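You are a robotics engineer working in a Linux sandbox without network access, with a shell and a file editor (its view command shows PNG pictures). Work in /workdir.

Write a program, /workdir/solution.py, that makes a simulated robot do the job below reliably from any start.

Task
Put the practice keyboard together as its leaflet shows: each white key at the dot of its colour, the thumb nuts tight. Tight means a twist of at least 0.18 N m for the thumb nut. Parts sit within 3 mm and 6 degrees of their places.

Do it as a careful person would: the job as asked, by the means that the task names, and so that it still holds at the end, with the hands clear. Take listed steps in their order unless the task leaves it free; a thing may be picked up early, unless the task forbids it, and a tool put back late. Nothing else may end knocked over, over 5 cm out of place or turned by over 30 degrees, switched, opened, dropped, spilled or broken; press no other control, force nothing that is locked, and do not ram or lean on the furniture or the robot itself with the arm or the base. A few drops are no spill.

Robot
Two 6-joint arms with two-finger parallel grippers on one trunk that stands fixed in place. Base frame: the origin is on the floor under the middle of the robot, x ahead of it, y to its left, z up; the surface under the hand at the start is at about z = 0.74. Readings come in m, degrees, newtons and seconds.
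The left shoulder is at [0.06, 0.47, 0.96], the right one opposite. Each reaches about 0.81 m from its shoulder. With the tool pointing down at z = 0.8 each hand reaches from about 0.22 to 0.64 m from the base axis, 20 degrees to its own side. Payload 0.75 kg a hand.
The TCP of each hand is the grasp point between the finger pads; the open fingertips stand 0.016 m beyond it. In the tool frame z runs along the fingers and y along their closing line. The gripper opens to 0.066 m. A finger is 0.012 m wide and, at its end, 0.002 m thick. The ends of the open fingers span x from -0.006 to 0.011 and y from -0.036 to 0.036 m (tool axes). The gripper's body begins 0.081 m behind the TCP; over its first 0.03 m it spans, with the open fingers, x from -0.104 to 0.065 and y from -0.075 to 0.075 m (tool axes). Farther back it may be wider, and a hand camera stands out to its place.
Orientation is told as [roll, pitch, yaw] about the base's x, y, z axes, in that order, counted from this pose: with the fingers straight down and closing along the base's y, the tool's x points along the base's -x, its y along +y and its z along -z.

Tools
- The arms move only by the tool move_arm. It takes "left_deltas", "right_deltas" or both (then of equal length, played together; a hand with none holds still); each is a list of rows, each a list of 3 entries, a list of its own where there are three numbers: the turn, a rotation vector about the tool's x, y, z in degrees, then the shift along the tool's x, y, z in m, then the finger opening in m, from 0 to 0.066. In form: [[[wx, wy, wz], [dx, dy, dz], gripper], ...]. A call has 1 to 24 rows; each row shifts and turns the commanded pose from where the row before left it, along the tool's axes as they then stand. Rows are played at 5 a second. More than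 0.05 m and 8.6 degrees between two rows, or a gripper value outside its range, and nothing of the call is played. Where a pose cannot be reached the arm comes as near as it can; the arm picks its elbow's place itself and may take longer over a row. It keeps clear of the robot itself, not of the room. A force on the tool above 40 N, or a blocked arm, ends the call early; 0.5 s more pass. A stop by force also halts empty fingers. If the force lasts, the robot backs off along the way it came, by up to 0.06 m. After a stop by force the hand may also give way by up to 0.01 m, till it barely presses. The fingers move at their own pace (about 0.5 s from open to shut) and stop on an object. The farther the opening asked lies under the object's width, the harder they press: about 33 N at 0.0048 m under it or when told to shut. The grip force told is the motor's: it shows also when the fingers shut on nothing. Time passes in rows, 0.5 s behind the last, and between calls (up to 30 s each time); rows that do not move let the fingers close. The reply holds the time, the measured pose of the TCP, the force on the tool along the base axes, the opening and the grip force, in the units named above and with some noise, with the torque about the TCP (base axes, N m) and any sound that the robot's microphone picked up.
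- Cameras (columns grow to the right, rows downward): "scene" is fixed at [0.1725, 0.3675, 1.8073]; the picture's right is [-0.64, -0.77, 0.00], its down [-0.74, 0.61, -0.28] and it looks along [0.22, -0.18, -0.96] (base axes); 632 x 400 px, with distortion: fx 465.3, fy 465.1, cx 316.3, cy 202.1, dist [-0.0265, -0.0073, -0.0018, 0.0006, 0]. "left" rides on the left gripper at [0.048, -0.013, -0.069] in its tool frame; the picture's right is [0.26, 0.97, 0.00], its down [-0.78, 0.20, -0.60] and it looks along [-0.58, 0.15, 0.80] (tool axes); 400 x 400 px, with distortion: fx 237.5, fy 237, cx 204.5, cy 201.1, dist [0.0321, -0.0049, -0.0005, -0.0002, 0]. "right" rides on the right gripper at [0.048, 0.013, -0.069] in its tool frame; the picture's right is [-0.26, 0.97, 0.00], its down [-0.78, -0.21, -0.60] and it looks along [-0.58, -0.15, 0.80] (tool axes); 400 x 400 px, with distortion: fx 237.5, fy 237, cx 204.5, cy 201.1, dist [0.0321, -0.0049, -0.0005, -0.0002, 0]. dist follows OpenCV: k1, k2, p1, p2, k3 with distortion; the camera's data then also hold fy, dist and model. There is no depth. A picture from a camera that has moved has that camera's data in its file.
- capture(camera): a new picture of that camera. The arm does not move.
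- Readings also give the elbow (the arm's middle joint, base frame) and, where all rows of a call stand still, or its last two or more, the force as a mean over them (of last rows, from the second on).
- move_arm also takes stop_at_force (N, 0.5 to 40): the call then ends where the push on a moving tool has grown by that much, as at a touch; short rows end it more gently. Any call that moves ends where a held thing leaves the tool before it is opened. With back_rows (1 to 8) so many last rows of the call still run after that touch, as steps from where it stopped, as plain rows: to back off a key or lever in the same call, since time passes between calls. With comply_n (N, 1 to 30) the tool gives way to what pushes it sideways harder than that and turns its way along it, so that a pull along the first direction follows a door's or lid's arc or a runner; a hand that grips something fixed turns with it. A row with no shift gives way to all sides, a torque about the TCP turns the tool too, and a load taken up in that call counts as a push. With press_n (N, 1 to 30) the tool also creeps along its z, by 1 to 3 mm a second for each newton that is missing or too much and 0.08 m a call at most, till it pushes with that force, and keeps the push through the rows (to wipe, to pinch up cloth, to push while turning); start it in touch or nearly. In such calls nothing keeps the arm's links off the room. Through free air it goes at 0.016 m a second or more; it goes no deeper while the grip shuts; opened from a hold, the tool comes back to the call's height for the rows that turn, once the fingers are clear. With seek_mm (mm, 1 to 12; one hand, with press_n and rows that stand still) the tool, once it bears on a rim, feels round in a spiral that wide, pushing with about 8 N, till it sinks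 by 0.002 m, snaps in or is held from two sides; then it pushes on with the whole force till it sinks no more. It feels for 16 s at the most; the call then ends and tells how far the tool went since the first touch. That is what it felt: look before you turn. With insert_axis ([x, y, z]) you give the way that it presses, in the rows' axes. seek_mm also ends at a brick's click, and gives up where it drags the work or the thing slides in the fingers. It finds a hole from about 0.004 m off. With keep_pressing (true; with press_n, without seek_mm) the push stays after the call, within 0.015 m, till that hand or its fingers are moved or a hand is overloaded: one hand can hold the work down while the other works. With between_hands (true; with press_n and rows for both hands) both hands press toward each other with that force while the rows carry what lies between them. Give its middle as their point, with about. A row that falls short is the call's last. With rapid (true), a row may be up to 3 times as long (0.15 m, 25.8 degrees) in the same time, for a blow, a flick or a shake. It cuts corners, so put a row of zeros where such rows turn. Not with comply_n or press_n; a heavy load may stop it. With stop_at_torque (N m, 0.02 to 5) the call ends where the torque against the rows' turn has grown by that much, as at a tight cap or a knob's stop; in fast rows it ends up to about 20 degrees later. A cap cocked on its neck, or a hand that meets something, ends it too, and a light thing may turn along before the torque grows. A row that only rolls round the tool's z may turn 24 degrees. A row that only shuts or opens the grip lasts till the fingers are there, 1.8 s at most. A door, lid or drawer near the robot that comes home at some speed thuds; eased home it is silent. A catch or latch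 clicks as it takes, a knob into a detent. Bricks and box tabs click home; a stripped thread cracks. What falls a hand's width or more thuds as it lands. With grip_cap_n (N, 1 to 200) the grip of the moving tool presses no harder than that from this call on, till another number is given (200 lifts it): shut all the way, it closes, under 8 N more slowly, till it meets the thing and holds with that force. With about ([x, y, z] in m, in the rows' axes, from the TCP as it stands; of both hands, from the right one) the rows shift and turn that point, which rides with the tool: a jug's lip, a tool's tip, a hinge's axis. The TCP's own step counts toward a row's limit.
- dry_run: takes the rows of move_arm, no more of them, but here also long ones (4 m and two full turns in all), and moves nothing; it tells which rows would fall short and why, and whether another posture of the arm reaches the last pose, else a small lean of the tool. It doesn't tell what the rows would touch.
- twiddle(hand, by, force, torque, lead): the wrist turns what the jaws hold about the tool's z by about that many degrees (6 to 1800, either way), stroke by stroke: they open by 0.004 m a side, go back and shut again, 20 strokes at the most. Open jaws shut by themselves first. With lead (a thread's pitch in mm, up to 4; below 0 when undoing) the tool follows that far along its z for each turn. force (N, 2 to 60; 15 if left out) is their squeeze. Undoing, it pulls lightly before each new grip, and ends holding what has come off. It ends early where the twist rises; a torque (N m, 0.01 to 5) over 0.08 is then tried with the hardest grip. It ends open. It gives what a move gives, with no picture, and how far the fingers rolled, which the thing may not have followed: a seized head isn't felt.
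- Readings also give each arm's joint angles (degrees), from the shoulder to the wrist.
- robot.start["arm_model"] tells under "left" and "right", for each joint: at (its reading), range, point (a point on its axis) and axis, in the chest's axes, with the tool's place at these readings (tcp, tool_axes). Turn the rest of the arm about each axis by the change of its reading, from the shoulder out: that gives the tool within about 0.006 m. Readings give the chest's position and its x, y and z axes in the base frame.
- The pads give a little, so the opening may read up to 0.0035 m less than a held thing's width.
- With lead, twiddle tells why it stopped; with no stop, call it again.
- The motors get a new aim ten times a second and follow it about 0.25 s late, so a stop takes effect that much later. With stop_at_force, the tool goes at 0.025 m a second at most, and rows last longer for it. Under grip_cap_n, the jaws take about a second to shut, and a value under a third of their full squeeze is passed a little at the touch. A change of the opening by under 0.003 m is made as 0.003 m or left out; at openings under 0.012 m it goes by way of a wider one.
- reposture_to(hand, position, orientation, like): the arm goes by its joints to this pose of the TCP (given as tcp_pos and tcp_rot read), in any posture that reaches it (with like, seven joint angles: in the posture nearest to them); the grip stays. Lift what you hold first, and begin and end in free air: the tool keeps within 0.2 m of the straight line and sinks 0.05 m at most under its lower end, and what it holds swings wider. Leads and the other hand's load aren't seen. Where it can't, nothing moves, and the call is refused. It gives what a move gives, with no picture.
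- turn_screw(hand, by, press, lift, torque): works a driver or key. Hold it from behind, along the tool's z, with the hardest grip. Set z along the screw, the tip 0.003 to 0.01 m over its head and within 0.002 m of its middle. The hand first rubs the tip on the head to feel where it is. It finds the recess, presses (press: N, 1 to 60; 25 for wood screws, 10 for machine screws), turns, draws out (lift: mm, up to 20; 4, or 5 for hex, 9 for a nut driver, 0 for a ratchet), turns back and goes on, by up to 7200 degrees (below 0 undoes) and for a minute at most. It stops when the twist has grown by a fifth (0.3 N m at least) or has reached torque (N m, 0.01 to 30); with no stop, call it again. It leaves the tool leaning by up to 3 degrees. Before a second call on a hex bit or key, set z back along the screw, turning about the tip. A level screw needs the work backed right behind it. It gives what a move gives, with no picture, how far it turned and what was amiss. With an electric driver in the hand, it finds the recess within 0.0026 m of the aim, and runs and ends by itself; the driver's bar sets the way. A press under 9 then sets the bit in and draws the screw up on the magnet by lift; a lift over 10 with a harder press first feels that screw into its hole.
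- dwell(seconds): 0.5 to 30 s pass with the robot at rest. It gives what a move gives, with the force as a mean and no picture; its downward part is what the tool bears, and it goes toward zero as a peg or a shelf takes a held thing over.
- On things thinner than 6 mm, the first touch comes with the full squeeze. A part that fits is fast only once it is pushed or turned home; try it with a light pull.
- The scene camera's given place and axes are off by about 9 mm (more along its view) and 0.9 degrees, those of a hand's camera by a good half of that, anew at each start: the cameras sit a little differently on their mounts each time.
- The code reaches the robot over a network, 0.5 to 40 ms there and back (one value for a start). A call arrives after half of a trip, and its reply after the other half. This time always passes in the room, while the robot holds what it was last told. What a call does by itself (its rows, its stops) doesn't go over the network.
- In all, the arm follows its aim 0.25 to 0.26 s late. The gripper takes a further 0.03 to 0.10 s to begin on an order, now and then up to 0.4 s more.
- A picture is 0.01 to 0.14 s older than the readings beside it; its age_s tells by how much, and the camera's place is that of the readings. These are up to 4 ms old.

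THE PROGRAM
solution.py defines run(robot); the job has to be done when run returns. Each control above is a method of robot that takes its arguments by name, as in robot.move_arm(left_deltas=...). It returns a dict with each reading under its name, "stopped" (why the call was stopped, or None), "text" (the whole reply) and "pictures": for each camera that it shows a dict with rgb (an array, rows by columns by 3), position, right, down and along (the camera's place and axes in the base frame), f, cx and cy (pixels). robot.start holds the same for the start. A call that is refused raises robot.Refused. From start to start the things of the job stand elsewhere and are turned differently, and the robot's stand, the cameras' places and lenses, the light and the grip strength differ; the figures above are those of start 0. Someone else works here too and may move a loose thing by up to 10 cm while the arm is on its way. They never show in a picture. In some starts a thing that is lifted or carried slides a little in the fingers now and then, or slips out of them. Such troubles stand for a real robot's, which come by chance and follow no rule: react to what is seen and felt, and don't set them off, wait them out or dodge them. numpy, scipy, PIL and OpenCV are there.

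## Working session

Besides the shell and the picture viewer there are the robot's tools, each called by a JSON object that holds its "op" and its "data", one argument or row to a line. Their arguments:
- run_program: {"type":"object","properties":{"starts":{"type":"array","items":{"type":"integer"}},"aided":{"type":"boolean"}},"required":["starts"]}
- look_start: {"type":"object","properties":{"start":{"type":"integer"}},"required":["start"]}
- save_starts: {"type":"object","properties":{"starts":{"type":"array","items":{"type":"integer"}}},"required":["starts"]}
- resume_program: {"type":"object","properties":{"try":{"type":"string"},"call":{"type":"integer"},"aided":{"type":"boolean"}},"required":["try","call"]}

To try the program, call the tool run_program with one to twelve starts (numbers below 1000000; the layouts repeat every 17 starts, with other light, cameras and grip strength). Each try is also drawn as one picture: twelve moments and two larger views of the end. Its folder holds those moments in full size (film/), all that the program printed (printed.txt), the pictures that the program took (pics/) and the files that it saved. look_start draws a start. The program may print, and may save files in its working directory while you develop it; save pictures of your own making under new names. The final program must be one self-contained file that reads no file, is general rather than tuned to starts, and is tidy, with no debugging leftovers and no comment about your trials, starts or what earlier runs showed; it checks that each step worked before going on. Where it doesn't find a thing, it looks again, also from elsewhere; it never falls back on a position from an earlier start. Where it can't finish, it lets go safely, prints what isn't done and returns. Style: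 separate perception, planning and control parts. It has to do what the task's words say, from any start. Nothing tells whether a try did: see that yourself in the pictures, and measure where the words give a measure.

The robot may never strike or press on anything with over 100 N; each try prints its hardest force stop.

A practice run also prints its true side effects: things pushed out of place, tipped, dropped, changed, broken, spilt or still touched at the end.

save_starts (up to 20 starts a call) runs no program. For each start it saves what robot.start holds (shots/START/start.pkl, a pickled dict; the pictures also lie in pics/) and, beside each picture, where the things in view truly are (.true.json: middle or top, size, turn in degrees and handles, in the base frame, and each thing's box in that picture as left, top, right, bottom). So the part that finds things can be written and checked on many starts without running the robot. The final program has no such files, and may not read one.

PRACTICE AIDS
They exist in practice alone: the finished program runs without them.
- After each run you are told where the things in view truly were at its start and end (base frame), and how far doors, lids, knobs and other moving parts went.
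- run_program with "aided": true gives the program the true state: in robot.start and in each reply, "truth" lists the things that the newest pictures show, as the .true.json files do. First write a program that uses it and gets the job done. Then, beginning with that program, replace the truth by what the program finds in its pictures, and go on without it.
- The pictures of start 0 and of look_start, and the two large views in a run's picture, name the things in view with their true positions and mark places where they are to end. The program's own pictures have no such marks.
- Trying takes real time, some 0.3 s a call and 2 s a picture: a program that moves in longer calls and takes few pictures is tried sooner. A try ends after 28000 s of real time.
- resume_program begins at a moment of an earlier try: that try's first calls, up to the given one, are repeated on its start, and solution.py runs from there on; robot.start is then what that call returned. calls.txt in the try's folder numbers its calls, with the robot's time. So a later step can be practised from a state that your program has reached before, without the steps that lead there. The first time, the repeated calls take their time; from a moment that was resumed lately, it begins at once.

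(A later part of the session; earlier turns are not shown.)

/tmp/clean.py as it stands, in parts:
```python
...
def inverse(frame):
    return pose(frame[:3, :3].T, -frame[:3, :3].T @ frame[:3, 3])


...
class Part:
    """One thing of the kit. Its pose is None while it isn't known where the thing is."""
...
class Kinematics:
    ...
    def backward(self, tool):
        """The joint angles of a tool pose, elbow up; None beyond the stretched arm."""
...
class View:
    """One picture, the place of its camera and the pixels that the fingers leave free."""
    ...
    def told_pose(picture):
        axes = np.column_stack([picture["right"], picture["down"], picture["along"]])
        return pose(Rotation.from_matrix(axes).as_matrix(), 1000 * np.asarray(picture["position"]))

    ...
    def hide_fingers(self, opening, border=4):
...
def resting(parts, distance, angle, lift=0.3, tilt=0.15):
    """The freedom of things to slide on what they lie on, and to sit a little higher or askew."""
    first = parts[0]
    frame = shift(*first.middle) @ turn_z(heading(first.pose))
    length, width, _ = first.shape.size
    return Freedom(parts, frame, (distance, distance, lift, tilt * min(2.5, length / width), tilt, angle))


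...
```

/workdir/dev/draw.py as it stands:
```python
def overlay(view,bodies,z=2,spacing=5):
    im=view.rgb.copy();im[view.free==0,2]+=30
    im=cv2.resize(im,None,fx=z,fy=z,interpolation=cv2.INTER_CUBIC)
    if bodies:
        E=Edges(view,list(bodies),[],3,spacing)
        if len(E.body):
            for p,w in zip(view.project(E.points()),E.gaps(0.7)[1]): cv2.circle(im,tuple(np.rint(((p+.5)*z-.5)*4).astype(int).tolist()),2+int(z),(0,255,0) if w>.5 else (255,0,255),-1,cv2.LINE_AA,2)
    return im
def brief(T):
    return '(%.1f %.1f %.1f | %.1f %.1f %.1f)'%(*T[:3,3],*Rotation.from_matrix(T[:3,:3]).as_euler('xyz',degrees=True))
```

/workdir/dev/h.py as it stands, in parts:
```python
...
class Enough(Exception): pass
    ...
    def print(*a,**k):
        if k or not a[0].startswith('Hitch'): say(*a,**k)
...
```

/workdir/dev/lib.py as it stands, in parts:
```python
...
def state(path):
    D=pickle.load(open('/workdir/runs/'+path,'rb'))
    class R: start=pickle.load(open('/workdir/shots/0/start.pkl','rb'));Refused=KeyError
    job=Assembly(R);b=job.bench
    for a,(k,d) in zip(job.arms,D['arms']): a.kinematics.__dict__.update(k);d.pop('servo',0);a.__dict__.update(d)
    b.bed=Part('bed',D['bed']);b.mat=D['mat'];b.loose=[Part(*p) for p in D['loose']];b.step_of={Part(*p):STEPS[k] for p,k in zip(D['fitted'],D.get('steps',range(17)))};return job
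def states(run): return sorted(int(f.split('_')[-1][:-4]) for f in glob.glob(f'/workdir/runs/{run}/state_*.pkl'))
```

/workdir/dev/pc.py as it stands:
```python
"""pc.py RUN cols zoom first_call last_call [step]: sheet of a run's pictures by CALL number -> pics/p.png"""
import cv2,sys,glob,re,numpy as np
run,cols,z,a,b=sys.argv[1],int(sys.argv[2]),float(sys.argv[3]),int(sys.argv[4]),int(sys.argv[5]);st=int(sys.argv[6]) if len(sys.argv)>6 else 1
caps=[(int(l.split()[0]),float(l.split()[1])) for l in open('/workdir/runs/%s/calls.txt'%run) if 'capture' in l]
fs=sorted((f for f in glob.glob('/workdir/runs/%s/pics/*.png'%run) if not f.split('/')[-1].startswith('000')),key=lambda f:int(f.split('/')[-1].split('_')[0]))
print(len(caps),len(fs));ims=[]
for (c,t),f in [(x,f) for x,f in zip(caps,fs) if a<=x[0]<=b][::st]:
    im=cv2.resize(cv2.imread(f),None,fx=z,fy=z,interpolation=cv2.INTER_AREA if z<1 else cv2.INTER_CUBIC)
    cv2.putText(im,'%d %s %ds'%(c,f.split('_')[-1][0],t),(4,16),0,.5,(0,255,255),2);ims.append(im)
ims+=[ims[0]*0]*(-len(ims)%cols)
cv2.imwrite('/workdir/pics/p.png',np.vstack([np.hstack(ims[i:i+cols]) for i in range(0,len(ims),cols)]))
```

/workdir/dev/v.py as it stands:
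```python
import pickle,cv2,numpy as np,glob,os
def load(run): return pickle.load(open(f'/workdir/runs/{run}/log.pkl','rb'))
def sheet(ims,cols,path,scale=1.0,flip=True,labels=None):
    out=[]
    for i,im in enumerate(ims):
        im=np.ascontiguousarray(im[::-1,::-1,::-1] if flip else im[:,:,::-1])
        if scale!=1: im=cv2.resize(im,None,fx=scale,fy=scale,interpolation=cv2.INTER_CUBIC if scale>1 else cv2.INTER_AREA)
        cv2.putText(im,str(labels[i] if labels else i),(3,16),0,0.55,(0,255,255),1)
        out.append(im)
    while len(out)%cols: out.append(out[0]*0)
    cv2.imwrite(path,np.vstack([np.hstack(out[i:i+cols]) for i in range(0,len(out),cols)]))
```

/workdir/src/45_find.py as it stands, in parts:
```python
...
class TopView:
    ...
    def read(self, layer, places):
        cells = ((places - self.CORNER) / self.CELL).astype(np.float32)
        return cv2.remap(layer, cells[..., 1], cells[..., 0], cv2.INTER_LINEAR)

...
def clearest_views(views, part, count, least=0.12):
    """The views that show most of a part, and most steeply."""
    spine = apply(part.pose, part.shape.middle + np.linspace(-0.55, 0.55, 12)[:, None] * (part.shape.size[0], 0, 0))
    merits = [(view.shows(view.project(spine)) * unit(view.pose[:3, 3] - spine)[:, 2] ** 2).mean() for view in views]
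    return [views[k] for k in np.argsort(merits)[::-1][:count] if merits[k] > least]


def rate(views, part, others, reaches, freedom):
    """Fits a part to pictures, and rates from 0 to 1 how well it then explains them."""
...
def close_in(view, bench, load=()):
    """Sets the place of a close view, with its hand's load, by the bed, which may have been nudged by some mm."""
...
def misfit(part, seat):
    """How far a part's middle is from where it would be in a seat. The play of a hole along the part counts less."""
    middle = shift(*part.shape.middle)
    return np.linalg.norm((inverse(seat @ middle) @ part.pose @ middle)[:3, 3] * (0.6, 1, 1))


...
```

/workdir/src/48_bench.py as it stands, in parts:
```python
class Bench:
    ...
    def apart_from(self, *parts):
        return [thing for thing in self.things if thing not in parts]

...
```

{"op": "run_program", "data": {
  "starts": [749,751,717],
  "aided": false
}}

```text
start 749: the program ran to its end; ended at 467 s after 275 calls; force stops 0; side effects: none; picture: runs/050_start749/film.png
truly, at the start (base frame, m): key bed middle [0.43, 0.1, 0.791], turned -90.0 degrees; do key middle [0.44, 0.427, 0.758], turned -90.0 degrees; re key middle [0.44, 0.298, 0.758], turned -90.0 degrees; mi key middle [0.481, 0.516, 0.758], turned 84.0 degrees; fa key middle [0.44, 0.255, 0.758], turned -90.0 degrees; sol key middle [0.44, 0.384, 0.758], turned -90.0 degrees; la key middle [0.44, 0.47, 0.758], turned -90.0 degrees; si key middle [0.44, 0.341, 0.758], turned -90.0 degrees; sharp key middle [0.515, -0.052, 0.763], turned -97.0 degrees; sharp key middle [0.453, -0.091, 0.763], turned -90.0 degrees; sharp key middle [0.489, -0.133, 0.763], turned 84.0 degrees; sharp key middle [0.453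, -0.169, 0.763], turned -90.0 degrees; sharp key middle [0.453, -0.208, 0.763], turned -90.0 degrees; cheek block middle [0.44, -0.256, 0.767], turned -90.0 degrees; cheek block middle [0.311, -0.32, 0.767], turned -94.0 degrees; key stop rail middle [0.265, 0.239, 0.757], turned -94.0 degrees
truly, at the end (base frame, m): key bed middle [0.43, 0.1, 0.791], turned -90.0 degrees; do key middle [0.44, 0.17, 0.785], turned -90.0 degrees; re key middle [0.441, 0.147, 0.785], turned -90.0 degrees; mi key middle [0.44, 0.123, 0.785], turned -90.0 degrees; fa key middle [0.441, 0.1, 0.785], turned -90.0 degrees; sol key middle [0.439, 0.076, 0.785], turned -89.0 degrees; la key middle [0.44, 0.053, 0.785], turned -90.0 degrees; si key middle [0.44, 0.03, 0.785], turned -90.0 degrees; sharp key middle [0.464, 0.161, 0.79], turned -90.0 degrees; sharp key middle [0.453, -0.091, 0.763], turned -90.0 degrees; sharp key middle [0.489, -0.133, 0.763], turned 84.0 degrees; sharp key middle [0.453, -0.169, 0.763], turned -90.0 degrees; sharp key middle [0.453, -0.208, 0.763], turned -90.0 degrees; cheek block middle [0.44, -0.256, 0.767], turned -90.0 degrees; cheek block middle [0.311, -0.32, 0.767], turned -94.0 degrees; key stop rail middle [0.265, 0.239, 0.757], turned -94.0 degrees
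dev stop at sharp

start 751: the program ran to its end; ended at 665 s after 382 calls; force stops 0; side effects: none; picture: runs/050_start751/film.png
truly, at the start (base frame, m): key bed middle [0.448, -0.048, 0.791], turned -92.0 degrees; do key middle [0.468, 0.279, 0.758], turned -92.0 degrees; re key middle [0.464, 0.15, 0.758], turned -92.0 degrees; mi key middle [0.47, 0.365, 0.758], turned -92.0 degrees; fa key middle [0.463, 0.107, 0.758], turned -92.0 degrees; sol key middle [0.466, 0.236, 0.758], turned -92.0 degrees; la key middle [0.446, 0.327, 0.758], turned -90.0 degrees; si key middle [0.465, 0.193, 0.758], turned -92.0 degrees; sharp key middle [0.467, -0.2, 0.763], turned -92.0 degrees; sharp key middle [0.466, -0.239, 0.763], turned -92.0 degrees; sharp key middle [0.465, -0.278, 0.763], turned -92.0 degrees; sharp key middle [0.463, -0.317, 0.763], turned -92.0 degrees; sharp key middle [0.462, -0.356, 0.763], turned -92.0 degrees; cheek block middle [0.421, -0.407, 0.767], turned 90.0 degrees; cheek block middle [0.446, -0.457, 0.767], turned -92.0 degrees; key stop rail middle [0.245, 0.185, 0.757], turned -97.0 degrees
truly, at the end (base frame, m): key bed middle [0.448, -0.048, 0.791], turned -92.0 degrees; do key middle [0.459, 0.023, 0.785], turned -92.0 degrees; re key middle [0.46, -0.001, 0.785], turned -91.0 degrees; mi key middle [0.458, -0.025, 0.785], turned -91.0 degrees; fa key middle [0.459, -0.048, 0.785], turned -91.0 degrees; sol key middle [0.459, -0.072, 0.785], turned -92.0 degrees; la key middle [0.457, -0.095, 0.785], turned -91.0 degrees; si key middle [0.456, -0.118, 0.785], turned -91.0 degrees; sharp key middle [0.467, -0.2, 0.763], turned -92.0 degrees; sharp key middle [0.466, -0.239, 0.763], turned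 -92.0 degrees; sharp key middle [0.465, -0.278, 0.763], turned -92.0 degrees; sharp key middle [0.483, 0.013, 0.79], turned -91.0 degrees; sharp key middle [0.462, -0.356, 0.763], turned -92.0 degrees; cheek block middle [0.421, -0.407, 0.767], turned 90.0 degrees; cheek block middle [0.446, -0.457, 0.767], turned -92.0 degrees; key stop rail middle [0.245, 0.185, 0.757], turned -97.0 degrees
dev stop at sharp

start 717: the program ran to its end; ended at 661 s after 381 calls; force stops 0; side effects: none; picture: runs/050_start717/film.png
truly, at the start (base frame, m): key bed middle [0.448, -0.048, 0.791], turned -92.0 degrees; do key middle [0.468, 0.279, 0.758], turned -92.0 degrees; re key middle [0.464, 0.15, 0.758], turned -92.0 degrees; mi key middle [0.47, 0.365, 0.758], turned -92.0 degrees; fa key middle [0.463, 0.107, 0.758], turned -92.0 degrees; sol key middle [0.466, 0.236, 0.758], turned -92.0 degrees; la key middle [0.446, 0.327, 0.758], turned -90.0 degrees; si key middle [0.465, 0.193, 0.758], turned -92.0 degrees; sharp key middle [0.467, -0.2, 0.763], turned -92.0 degrees; sharp key middle [0.466, -0.239, 0.763], turned -92.0 degrees; sharp key middle [0.465, -0.278, 0.763], turned -92.0 degrees; sharp key middle [0.463, -0.317, 0.763], turned -92.0 degrees; sharp key middle [0.462, -0.356, 0.763], turned -92.0 degrees; cheek block middle [0.421, -0.407, 0.767], turned 90.0 degrees; cheek block middle [0.446, -0.457, 0.767], turned -92.0 degrees; key stop rail middle [0.245, 0.185, 0.757], turned -97.0 degrees
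truly, at the end (base frame, m): key bed middle [0.448, -0.045, 0.791], turned -92.0 degrees; do key middle [0.46, 0.025, 0.785], turned -92.0 degrees; re key middle [0.46, 0.001, 0.785], turned -92.0 degrees; mi key middle [0.46, -0.022, 0.785], turned -93.0 degrees; fa key middle [0.457, -0.045, 0.785], turned -93.0 degrees; sol key middle [0.456, -0.069, 0.785], turned -92.0 degrees; la key middle [0.456, -0.093, 0.785], turned -92.0 degrees; si key middle [0.454, -0.116, 0.785], turned -92.0 degrees; sharp key middle [0.467, -0.2, 0.763], turned -92.0 degrees; sharp key middle [0.466, -0.239, 0.763], turned -92.0 degrees; sharp key middle [0.465, -0.278, 0.763], turned -92.0 degrees; sharp key middle [0.482, 0.014, 0.79], turned -92.0 degrees; sharp key middle [0.462, -0.356, 0.763], turned -92.0 degrees; cheek block middle [0.421, -0.407, 0.767], turned 90.0 degrees; cheek block middle [0.446, -0.457, 0.767], turned -92.0 degrees; key stop rail middle [0.245, 0.185, 0.757], turned -97.0 degrees
dev stop at sharp
```

```bash
cd /workdir; cp old/clean_049.py solution.py; head -5 runs/043_start717/printed.txt; for s in 749 751 717; do echo == $s; grep -E "HITCH|astray\? . \[\(" runs/050_start$s/trace.txt | cut -c1-150; done; grep -n "STEP\|release" runs/050_start749/trace.txt | cut -c1-120; grep -h "left its seat" runs/04[2-9]*/printed.txt runs/04[2-9]*/trace.txt | sort | uniq -c; sed -n 1,117p src/22_kit.py
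```

```text
Hitch: the si is not where it was.
Hitch: the sharp is not in its seat.
Hitch: the sharp does not go down.
Hitch: the sharp is not where it was.
Hitch: the sharp is not in its seat.
== 749
== 751
67 136s HITCH fit the do is not where it was
== 717
94 173s HITCH fit the re is not where it was
298 515s HITCH fit the si has slipped
28:64 107s STEP do do left True False 1.7 (135.8 0.0 24.3 | 180.0 12.0 180.0)
53:85 171s release 0.5 [ 0.4 -0.7 -9.5]
59:92 179s STEP re re left True False 1.0 (77.9 0.0 23.1 | 180.0 -12.0 -0.0)
93:112 212s release 0.5 [-0.5  0.8 -1.6]
99:119 221s STEP mi mi left True False 1.1 (75.2 0.0 22.5 | 180.0 -24.0 -0.0)
133:139 258s release 0.5 [-0.1  0.7 -1.2]
139:146 266s STEP fa fa left True False 1.5 (72.9 0.0 21.4 | 180.0 -35.0 -0.0)
173:164 295s release 12.499999999999996 [-0.   0.6 -1.4]
179:171 303s STEP sol sol left True False 1.0 (77.9 0.0 23.1 | 180.0 -12.0 -0.0)
213:190 334s release 0.5 [0.7 0.6 0.1]
219:197 343s STEP la la left True False 2.5 (135.8 0.0 24.3 | 180.0 12.0 180.0)
253:216 376s release 0.5 [-1.1  0.5 -2.5]
259:223 385s STEP si si left True False 1.1 (77.9 0.0 23.1 | 180.0 -12.0 -0.0)
293:243 422s release 0.5 [ 0.6 -0.2 -0.2]
299:250 430s STEP sharp sharp left True False 3.6 (3.9 0.0 22.4 | 180.0 -35.0 -0.0)
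333:268 458s release 11.499999999999996 [-0.3  0.  -0.6]
      1 Hitch: the mi has left its seat.
      2 Hitch: the re has left its seat.
      1 Hitch: the sharp has left its seat.

# The bed's frame: x away from the player, y to the left, the origin in the middle of its underside.
# A part's frame: x along it, from its front end on, and z up from its underside.
NOTES = ("do", "re", "mi", "fa", "sol", "la", "si")
PIN_PITCH = 13.71
PIN_Y = [(5.5 - k) * PIN_PITCH for k in range(12)]
NOTE_Y = dict(zip(NOTES, (PIN_Y[k] for k in (0, 2, 4, 5, 7, 9, 11))))
SHARP_Y = [PIN_Y[k] for k in (1, 3, 6, 8, 10)]
DOT_Y = {note: (3 - k) * 23.5 for k, note in enumerate(NOTES)}
BED_TOP, KEY_SEAT, KEY_HEIGHT, CHEEK_HEIGHT, RAIL_HEIGHT, NUT_HEIGHT = 16.5, 25.8, 18.0, 36.0, 16.0, 14.0
BALANCE_X, BALANCE_TOP, GUIDE_X, GUIDE_TOP = 19.4, 53.6, 82.5, 47.5
STUD_X, STUD_Y, STUD_TOP, SHANK_TOP, DOWEL_X, DOWEL_TOP = 50.6, 98.0, 84.6, 64.0, -50.2, 30.5
CHEEK_HOLES = (45, 145.8)
THREAD_LENGTH, THREAD_PITCH = 6.0, 1.0
PRINT = 0.03


def bed_shape():
    width = around(0, 165.4)
    solids = [box("walnut", around(0, 243.4), around(0, 222.6), (0, BED_TOP)),
              box("felt", (-74, -46), width, (BED_TOP, 19.5)),
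              box("maple", around(BALANCE_X, 6.5), width, (BED_TOP, KEY_SEAT - 0.3)),
              box("crimson", around(BALANCE_X, 6.5), width, (KEY_SEAT - 0.3, KEY_SEAT)),
              box("maple", (94.6, 110.9), width, (BED_TOP, 26.2)),
              box("felt", (94.6, 110.9), width, (26.2, 26.5))]
    solids += [rod(note, -109.2, y, 9, (BED_TOP - 2, BED_TOP + PRINT)) for note, y in DOT_Y.items()]
    for y in PIN_Y:
        solids += pin("steel", BALANCE_X, y, 1.5, (KEY_SEAT, BALANCE_TOP))
        solids += pin("steel", GUIDE_X, y, 1.5, (BED_TOP, GUIDE_TOP))
    for y in (-STUD_Y, STUD_Y):
        solids += [rod("steel", STUD_X, y, 2.6, (BED_TOP, SHANK_TOP)),
                   rod("steel", STUD_X, y, 2.9, (SHANK_TOP, STUD_TOP))]
        solids += pin("steel", DOWEL_X, y, 2.6, (BED_TOP, DOWEL_TOP))
    return Shape(solids)


def key_fittings(hole_x):
    through = (-PRINT, KEY_HEIGHT + PRINT)
    return [box("hole", around(hole_x, 6.4), around(0, 4.55), through),
            box("hole", around(hole_x + 63, 8.3), around(0, 4.45), through),
            rod("lead", hole_x + 77.1, 0, 4, (KEY_HEIGHT - 2, through[1])),
            rod("lead", hole_x + 89.1, 0, 4, (KEY_HEIGHT - 2, through[1]))]


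def white_key_shape(note):
    head, tail, body = DOT_Y[note] - NOTE_Y[note], around(0, 13), (0, KEY_HEIGHT)
    return Shape([box("white", (0, 44.3), around(head, 21.5), body),
                  box("white", (44.3, 105.2), tail, (KEY_HEIGHT - 0.4, KEY_HEIGHT)),
                  box("maple", (44.3, 105.2), tail, (0, KEY_HEIGHT - 0.4)),
                  box("maple", (105.2, 210), tail, body),
                  rod(note, 16.9, head, 8.8, (KEY_HEIGHT - 2, KEY_HEIGHT + PRINT))] + key_fittings(114.25))


def sharp_shape():
    tail, body = around(0, 12.5), (0, KEY_HEIGHT)
    return Shape([box("black", (0, 58.5), tail, body), box("black", (3, 58.5), around(0, 10), (KEY_HEIGHT, 28.6)),
                  box("maple", (58.5, 163.6), tail, body)] + key_fittings(67.7))


def bar_shape(material, length, width, height, holes):
    return Shape([box(material, (0, length), around(0, width), (0, height))]
                 + [rod("hole", x, 0, radius, (-PRINT, height + PRINT)) for x, radius in holes])


def nut_shape():
    return Shape([rod("brass", 0, 0, 13, (4.1, NUT_HEIGHT - 0.7)), rod("brass", 0, 0, 12.3, (3.4, NUT_HEIGHT)),
                  rod("brass", 0, 0, 8, (0, 3.4)), rod("bore", 0, 0, 3.35, (-PRINT, NUT_HEIGHT + PRINT))])


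SHAPES = {"bed": bed_shape(), **{note: white_key_shape(note) for note in NOTES}, "sharp": sharp_shape(),
          "cheek": bar_shape("walnut", 210, 24.8, CHEEK_HEIGHT, [(x, 3.7) for x in CHEEK_HOLES]),
          "rail": bar_shape("red", 222, 23.8, RAIL_HEIGHT, ((13, 3.85), (209, 3.85))), "nut": nut_shape()}


class Part:
    """One thing of the kit. Its pose is None while it isn't known where the thing is."""

    def __init__(self, name, place=None):
        self.name, self.shape, self.pose = name, SHAPES[name], place
        self.kind = "key" if name in NOTES else name

    @property
    def middle(self):
        return apply(self.pose, self.shape.middle)

    @property
    def upright(self):
        return self.pose[2, 2] > 0.95 if self.kind == "nut" else not quarter_turns(self.pose)

    @property
    def on_edge(self):
        """Whether this is a nut that lies on neither face. It mirrors the room then, and its turn is hard to see."""
        return self.kind == "nut" and abs(self.pose[2, 2]) < 0.95

    @property
    def lowest(self):
        return apply(self.pose, self.shape.corners)[:, 2].min()


# A step of the leaflet: the part, its seat in the bed's frame, and the pins (x, y, top) that it goes on to.
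Step = collections.namedtuple("Step", "name seat pins")


def key_step(name, y, hole_x):
    return Step(name, shift(BALANCE_X - hole_x, y, KEY_SEAT), ((BALANCE_X, y, BALANCE_TOP), (GUIDE_X, y, GUIDE_TOP)))


STUDS = ((STUD_X, STUD_Y, STUD_TOP), (STUD_X, -STUD_Y, STUD_TOP))
RAIL_SEAT = BED_TOP + CHEEK_HEIGHT
STEPS = ([key_step(note, y, 114.25) for note, y in NOTE_Y.items()]
         + [key_step("sharp", y, 67.7) for y in SHARP_Y]
         + [Step("cheek", shift(DOWEL_X - CHEEK_HOLES[0], stud[1], BED_TOP), (stud, (DOWEL_X, stud[1], DOWEL_TOP)))
            for stud in STUDS]
         + [Step("rail", shift(STUD_X, -111, RAIL_SEAT) @ turn_z(np.pi / 2), STUDS)]
         + [Step("nut", shift(*stud[:2], RAIL_SEAT + RAIL_HEIGHT), (stud,)) for stud in STUDS])
TABLE, MAT_THICKNESS = 740.0, 9.0
```

```bash
cd /workdir; cat runs/049_start749/pics/247_left.json | head -c 900; echo; cat >> dev/lib.py <<'E'
def clean_calls(run):
    caps=[int(l.split()[0]) for l in open('/workdir/runs/%s/calls.txt'%run) if 'capture' in l]
    fs=sorted((f for f in glob.glob('/workdir/runs/%s/pics/*.png'%run) if not f.split('/')[-1].startswith('000')),key=lambda f:int(f.split('/')[-1].split('_')[0]))
    return dict(zip(caps,fs))
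def clean_view(run,call,job,opening=66):
    """a View from a clean run's picture, with the calibration of a dev state of the same start"""
    f=clean_calls(run)[call];p=json.load(open(f[:-3]+'json'));p['rgb']=cv2.imread(f)[...,::-1]
    arm=job.arms['right' in f.split('/')[-1]];k=arm.kinematics
    v=View(p,k,k.backward(View.told_pose(p)@inverse(k.told_mount)),arm.gain);v.hide_fingers(opening);return v
def trace_view(*a): pass
def trace_views(*a): pass
E
cat > /tmp/t4.py <<'E'
exec(open('/workdir/dev/lib.py').read())
def presence(view,part,bench):
    seen = Part(part.name, part.pose)
    rating = rate([view], seen, bench.apart_from(part), (7, 3), resting([seen], 1.0, 0.8, lift=1.5, tilt=0.5))
    return rating * (misfit(seen, part.pose) < 5)
def joint(views,part,bench):
    seen = Part(part.name, part.pose)
    vs=clearest_views(views, part, 3, least=0.4)
    if not vs: return np.nan
    rating = rate(vs, seen, bench.apart_from(part), (7, 3), resting([seen], 1.0, 0.8, lift=1.5, tilt=0.5))
    return rating * (misfit(seen, part.pose) < 5)
def show(run,st,calls):
    job=state(st);b=job.bench;vs=[]
    for c in calls:
        v=clean_view(run,c,job);close_in(v,b);vs.append(v)
        print(c,[(p.name,round(presence(v,p,b),2) if clearest_views([v],p,1,0.4) else '-') for p in b.fitted])
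    print('joint',[(p.name,round(joint(vs[-3:],p,b),2)) for p in b.fitted])
print(states('050_start749'),states('050_start751'))
show('049_start749','050_start749/state_223.pkl',(221,223,225,227,229))
show('049_start749','050_start749/state_250.pkl',(255,257))
E
python3 /tmp/t4.py
```

```text
{"position": [0.4071, 0.0364, 0.8724], "right": [-0.2267, 0.9736, -0.0275], "down": [0.6247, 0.167, 0.7628], "along": [0.7473, 0.1558, -0.6461], "f": 237.5, "cx": 204.5, "cy": 201.1, "fy": 237.0, "dist": [0.0321, -0.0049, -0.0005, -0.0002, 0], "model": "radial", "age_s": 0.036}
[64, 92, 119, 146, 171, 197, 223, 250, 275] [65, 79, 106, 132, 150, 180, 208, 228, 259, 279, 308, 328, 356, 382]
221 [('do', '-'), ('re', '-'), ('mi', '-'), ('fa', np.float64(0.52)), ('sol', '-'), ('la', '-')]
223 [('do', np.float64(0.52)), ('re', np.float64(0.24)), ('mi', np.float64(0.65)), ('fa', np.float64(0.55)), ('sol', np.float64(0.51)), ('la', np.float64(0.63))]
225 [('do', np.float64(0.69)), ('re', np.float64(0.24)), ('mi', np.float64(0.59)), ('fa', np.float64(0.52)), ('sol', np.float64(0.57)), ('la', np.float64(0.72))]
227 [('do', np.float64(0.69)), ('re', np.float64(0.34)), ('mi', np.float64(0.6)), ('fa', np.float64(0.56)), ('sol', np.float64(0.52)), ('la', np.float64(0.71))]
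229 [('do', np.float64(0.36)), ('re', np.float64(0.05)), ('mi', np.float64(0.52)), ('fa', np.float64(0.6)), ('sol', np.float64(0.61)), ('la', np.float64(0.7))]
joint [('do', np.float64(0.34)), ('re', np.float64(0.09)), ('mi', np.float64(0.54)), ('fa', np.float64(0.58)), ('sol', np.float64(0.59)), ('la', np.float64(0.72))]
255 [('do', '-'), ('re', '-'), ('mi', '-'), ('fa', '-'), ('sol', '-'), ('la', np.float64(0.55)), ('si', np.float64(0.52))]
257 [('do', '-'), ('re', '-'), ('mi', np.float64(0.46)), ('fa', np.float64(0.51)), ('sol', np.float64(0.55)), ('la', np.float64(0.62)), ('si', np.float64(0.66))]
joint [('do', nan), ('re', nan), ('mi', np.float64(0.46)), ('fa', np.float64(0.51)), ('sol', np.float64(0.55)), ('la', np.float64(0.57)), ('si', np.float64(0.57))]
```

```bash
cd /workdir; cat runs/048_*/trace.txt runs/050_*/trace.txt | grep "astray?" | python3 -c "
import sys,re,collections
n=0;vals=collections.defaultdict(list)
for l in sys.stdin:
    k=int(l.split('astray?')[1].split()[0])
    n+=k>0
    for name,v in re.findall(r\"\('(\w+)', ([\d.]+)\)\",l): vals[k,name].append(float(v))
print(n)
for k in sorted(vals): print(k,len(vals[k]),sorted(vals[k])[:14])
"; python3 - <<'E'
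import glob
for f in sorted(glob.glob('/workdir/runs/049_start754/calls.txt')):
    L=[l.split() for l in open(f)]
    print([ (int(b[0]),round(float(b[1])-float(a[1]))) for a,b in zip(L,L[1:]) if float(b[1])-float(a[1])>11])
E
```

```text
258
(1, 'do') 6 [0.45, 0.45, 0.47, 0.47, 0.49, 0.5]
(1, 'la') 1 [0.49]
(1, 'nut') 1 [0.47]
(1, 're') 4 [0.43, 0.46, 0.48, 0.5]
(1, 'sharp') 6 [0.45, 0.45, 0.49, 0.5, 0.5, 0.5]
(1, 'sol') 1 [0.48]
[(66, 33), (512, 14), (524, 14)]
```

```bash
cd /workdir; python3 dev/pc.py 049_start754 5 0.8 478 535
```

```text
259 259
```

View /workdir/pics/p.png

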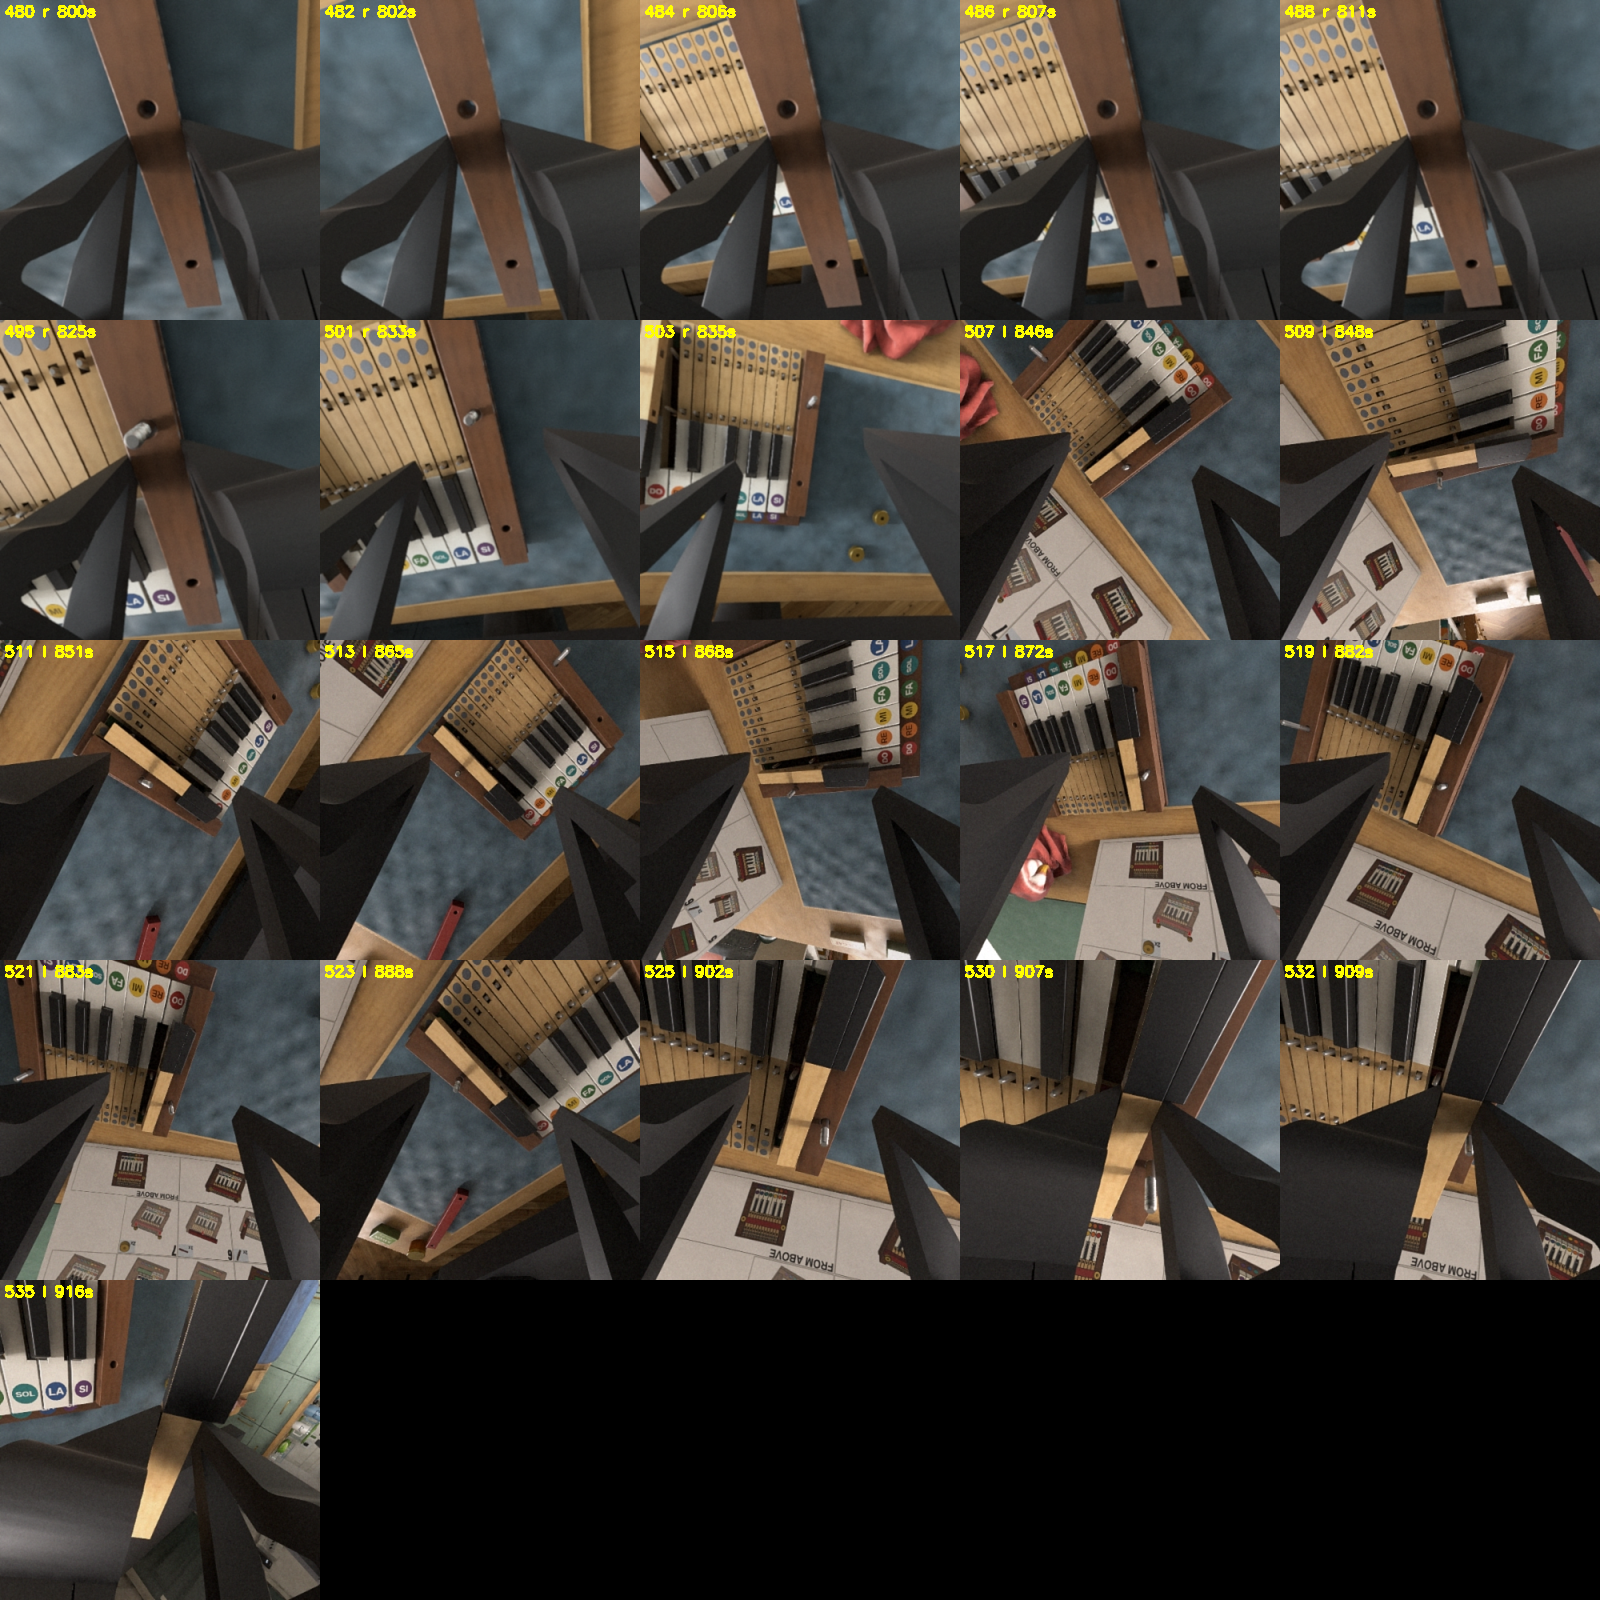

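```bash
cd /workdir; ls -d runs/04[4-7]*; for d in runs/04[45]*; do echo $d; cat $d/printed.txt | cut -c1-600 | head -30; done; python3 - <<'E'
import glob,re,numpy as np
# forces at the end of touching moves while a key is held
import pickle
E
```

```text
runs/044_start717
runs/045_start717
runs/046_start717
runs/047_start717
runs/044_start717
clock: 323.6
left_tcp_pos: [0.408, -0.0409, 0.8086]
left_tcp_rot: [2.7, 31.4, -177.2]
left_ft_force: [-6.1, 13.1, 2.4]
left_mean force: [-7.17, 12.98, 2.46]
left_wrist_torque: [-0.1, -0.05, -0.09]
left_grip_width: 0.0194
left_gripper_force: 0.0
left_joint angles: [64.3, 55.3, 0.0, 54.7, -32.8, 58.5, -99.1]
left_elbow: [0.182, 0.2171, 1.0821]
right_tcp_pos: [0.328, -0.4242, 1.0115]
right_tcp_rot: [0.1, -0.1, 0.1]
right_ft_force: [2.0, 0.9, -0.4]
right_mean force: [2.29, 0.12, -0.38]
right_wrist_torque: [0.01, 0.01, 0.03]
right_grip_width: 0.0654
right_gripper_force: 0.1
right_joint angles: [9.7, -15.7, 0.0, 116.0, 0.1, 79.6, 9.5]
right_elbow: [0.037, -0.474, 1.2651]
left joints allow a turn about the tool's z of: [70.0, -270.0]
chest position: [0.0, 0.0001, 0.9599]
chest axes: [[1.0, 0.0, 0.0], [0.0, 1.0, 0.0], [0.0, 0.0, 1.0]]
{'name': 'key bed', 'centre': [0.447, -0.048, 0.791], 'size': [0.224, 0.244, 0.085], 'yaw': -92.0, 'tilt': 0, 'foot_top_z': [0.749, 0.834]}
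{'name': 'do key', 'centre': [0.459, 0.023, 0.785], 'size': [0.022, 0.21, 0.018], 'yaw': -92.0, 'tilt': 0, 'foot_top_z': [0.776, 0.794]}
{'name': 're key', 'centre': [0.455, -0.009, 0.809], 'size': [0.022, 0.21, 0.018], 'yaw': -99.0, 'tilt': 53, 'foot_top_z': [0.786, 0.831]}
{'name': 'mi key', 'centre': [0.459, -0.025, 0.785], 'size': [0.022, 0.21, 0.018], 'yaw': -91.0, 'tilt': 0, 'foot_top_z': [0.776, 0.794]}
{'name': 'fa key', 'centre': [0.457, -0.048, 0.785], 'size': [0.022, 0.21, 0.018], 'yaw': -91.0, 'tilt': 0, 'foot_top_z': [0.776, 0.794]}
runs/045_start717
clock: 322.6
left_tcp_pos: [0.4071, -0.0417, 0.8104]
left_tcp_rot: [2.7, 31.5, -177.4]
left_ft_force: [-9.4, 16.9, 4.7]
left_wrist_torque: [-0.17, -0.22, -0.19]
left_grip_width: 0.0114
left_gripper_force: 23.1
left_joint angles: [64.4, 55.1, 0.0, 54.8, -32.8, 58.5, -99.2]
left_elbow: [0.1809, 0.217, 1.0829]
right_tcp_pos: [0.3279, -0.424, 1.0116]
right_tcp_rot: [0.1, -0.1, 0.1]
right_ft_force: [2.8, 0.3, 0.5]
right_wrist_torque: [-0.04, 0.05, 0.02]
right_grip_width: 0.0654
right_gripper_force: 0.0
right_joint angles: [9.7, -15.7, 0.0, 116.0, 0.1, 79.6, 9.5]
right_elbow: [0.0369, -0.4741, 1.2652]
left joints allow a turn about the tool's z of: [70.0, -270.0]
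chest position: [-0.0001, 0.0002, 0.9599]
chest axes: [[1.0, 0.0, 0.0001], [0.0, 1.0, -0.0001], [-0.0001, 0.0001, 1.0]]
{'name': 'key bed', 'centre': [0.447, -0.048, 0.791], 'size': [0.224, 0.244, 0.085], 'yaw': -92.0, 'tilt': 0, 'foot_top_z': [0.749, 0.834]}
{'name': 'do key', 'centre': [0.459, 0.023, 0.785], 'size': [0.022, 0.21, 0.018], 'yaw': -92.0, 'tilt': 0, 'foot_top_z': [0.776, 0.794]}
{'name': 're key', 'centre': [0.455, -0.009, 0.809], 'size': [0.022, 0.21, 0.018], 'yaw': -99.0, 'tilt': 55, 'foot_top_z': [0.785, 0.833]}
{'name': 'mi key', 'centre': [0.459, -0.025, 0.785], 'size': [0.022, 0.21, 0.018], 'yaw': -91.0, 'tilt': 0, 'foot_top_z': [0.776, 0.794]}
{'name': 'fa key', 'centre': [0.457, -0.048, 0.799], 'size': [0.022, 0.21, 0.018], 'yaw': -91.0, 'tilt': 2, 'foot_top_z': [0.787, 0.811]}
```

```bash
cd /workdir; python3 dev/pc.py 049_start749 6 0.66 304 420
```

```text
292 292
```

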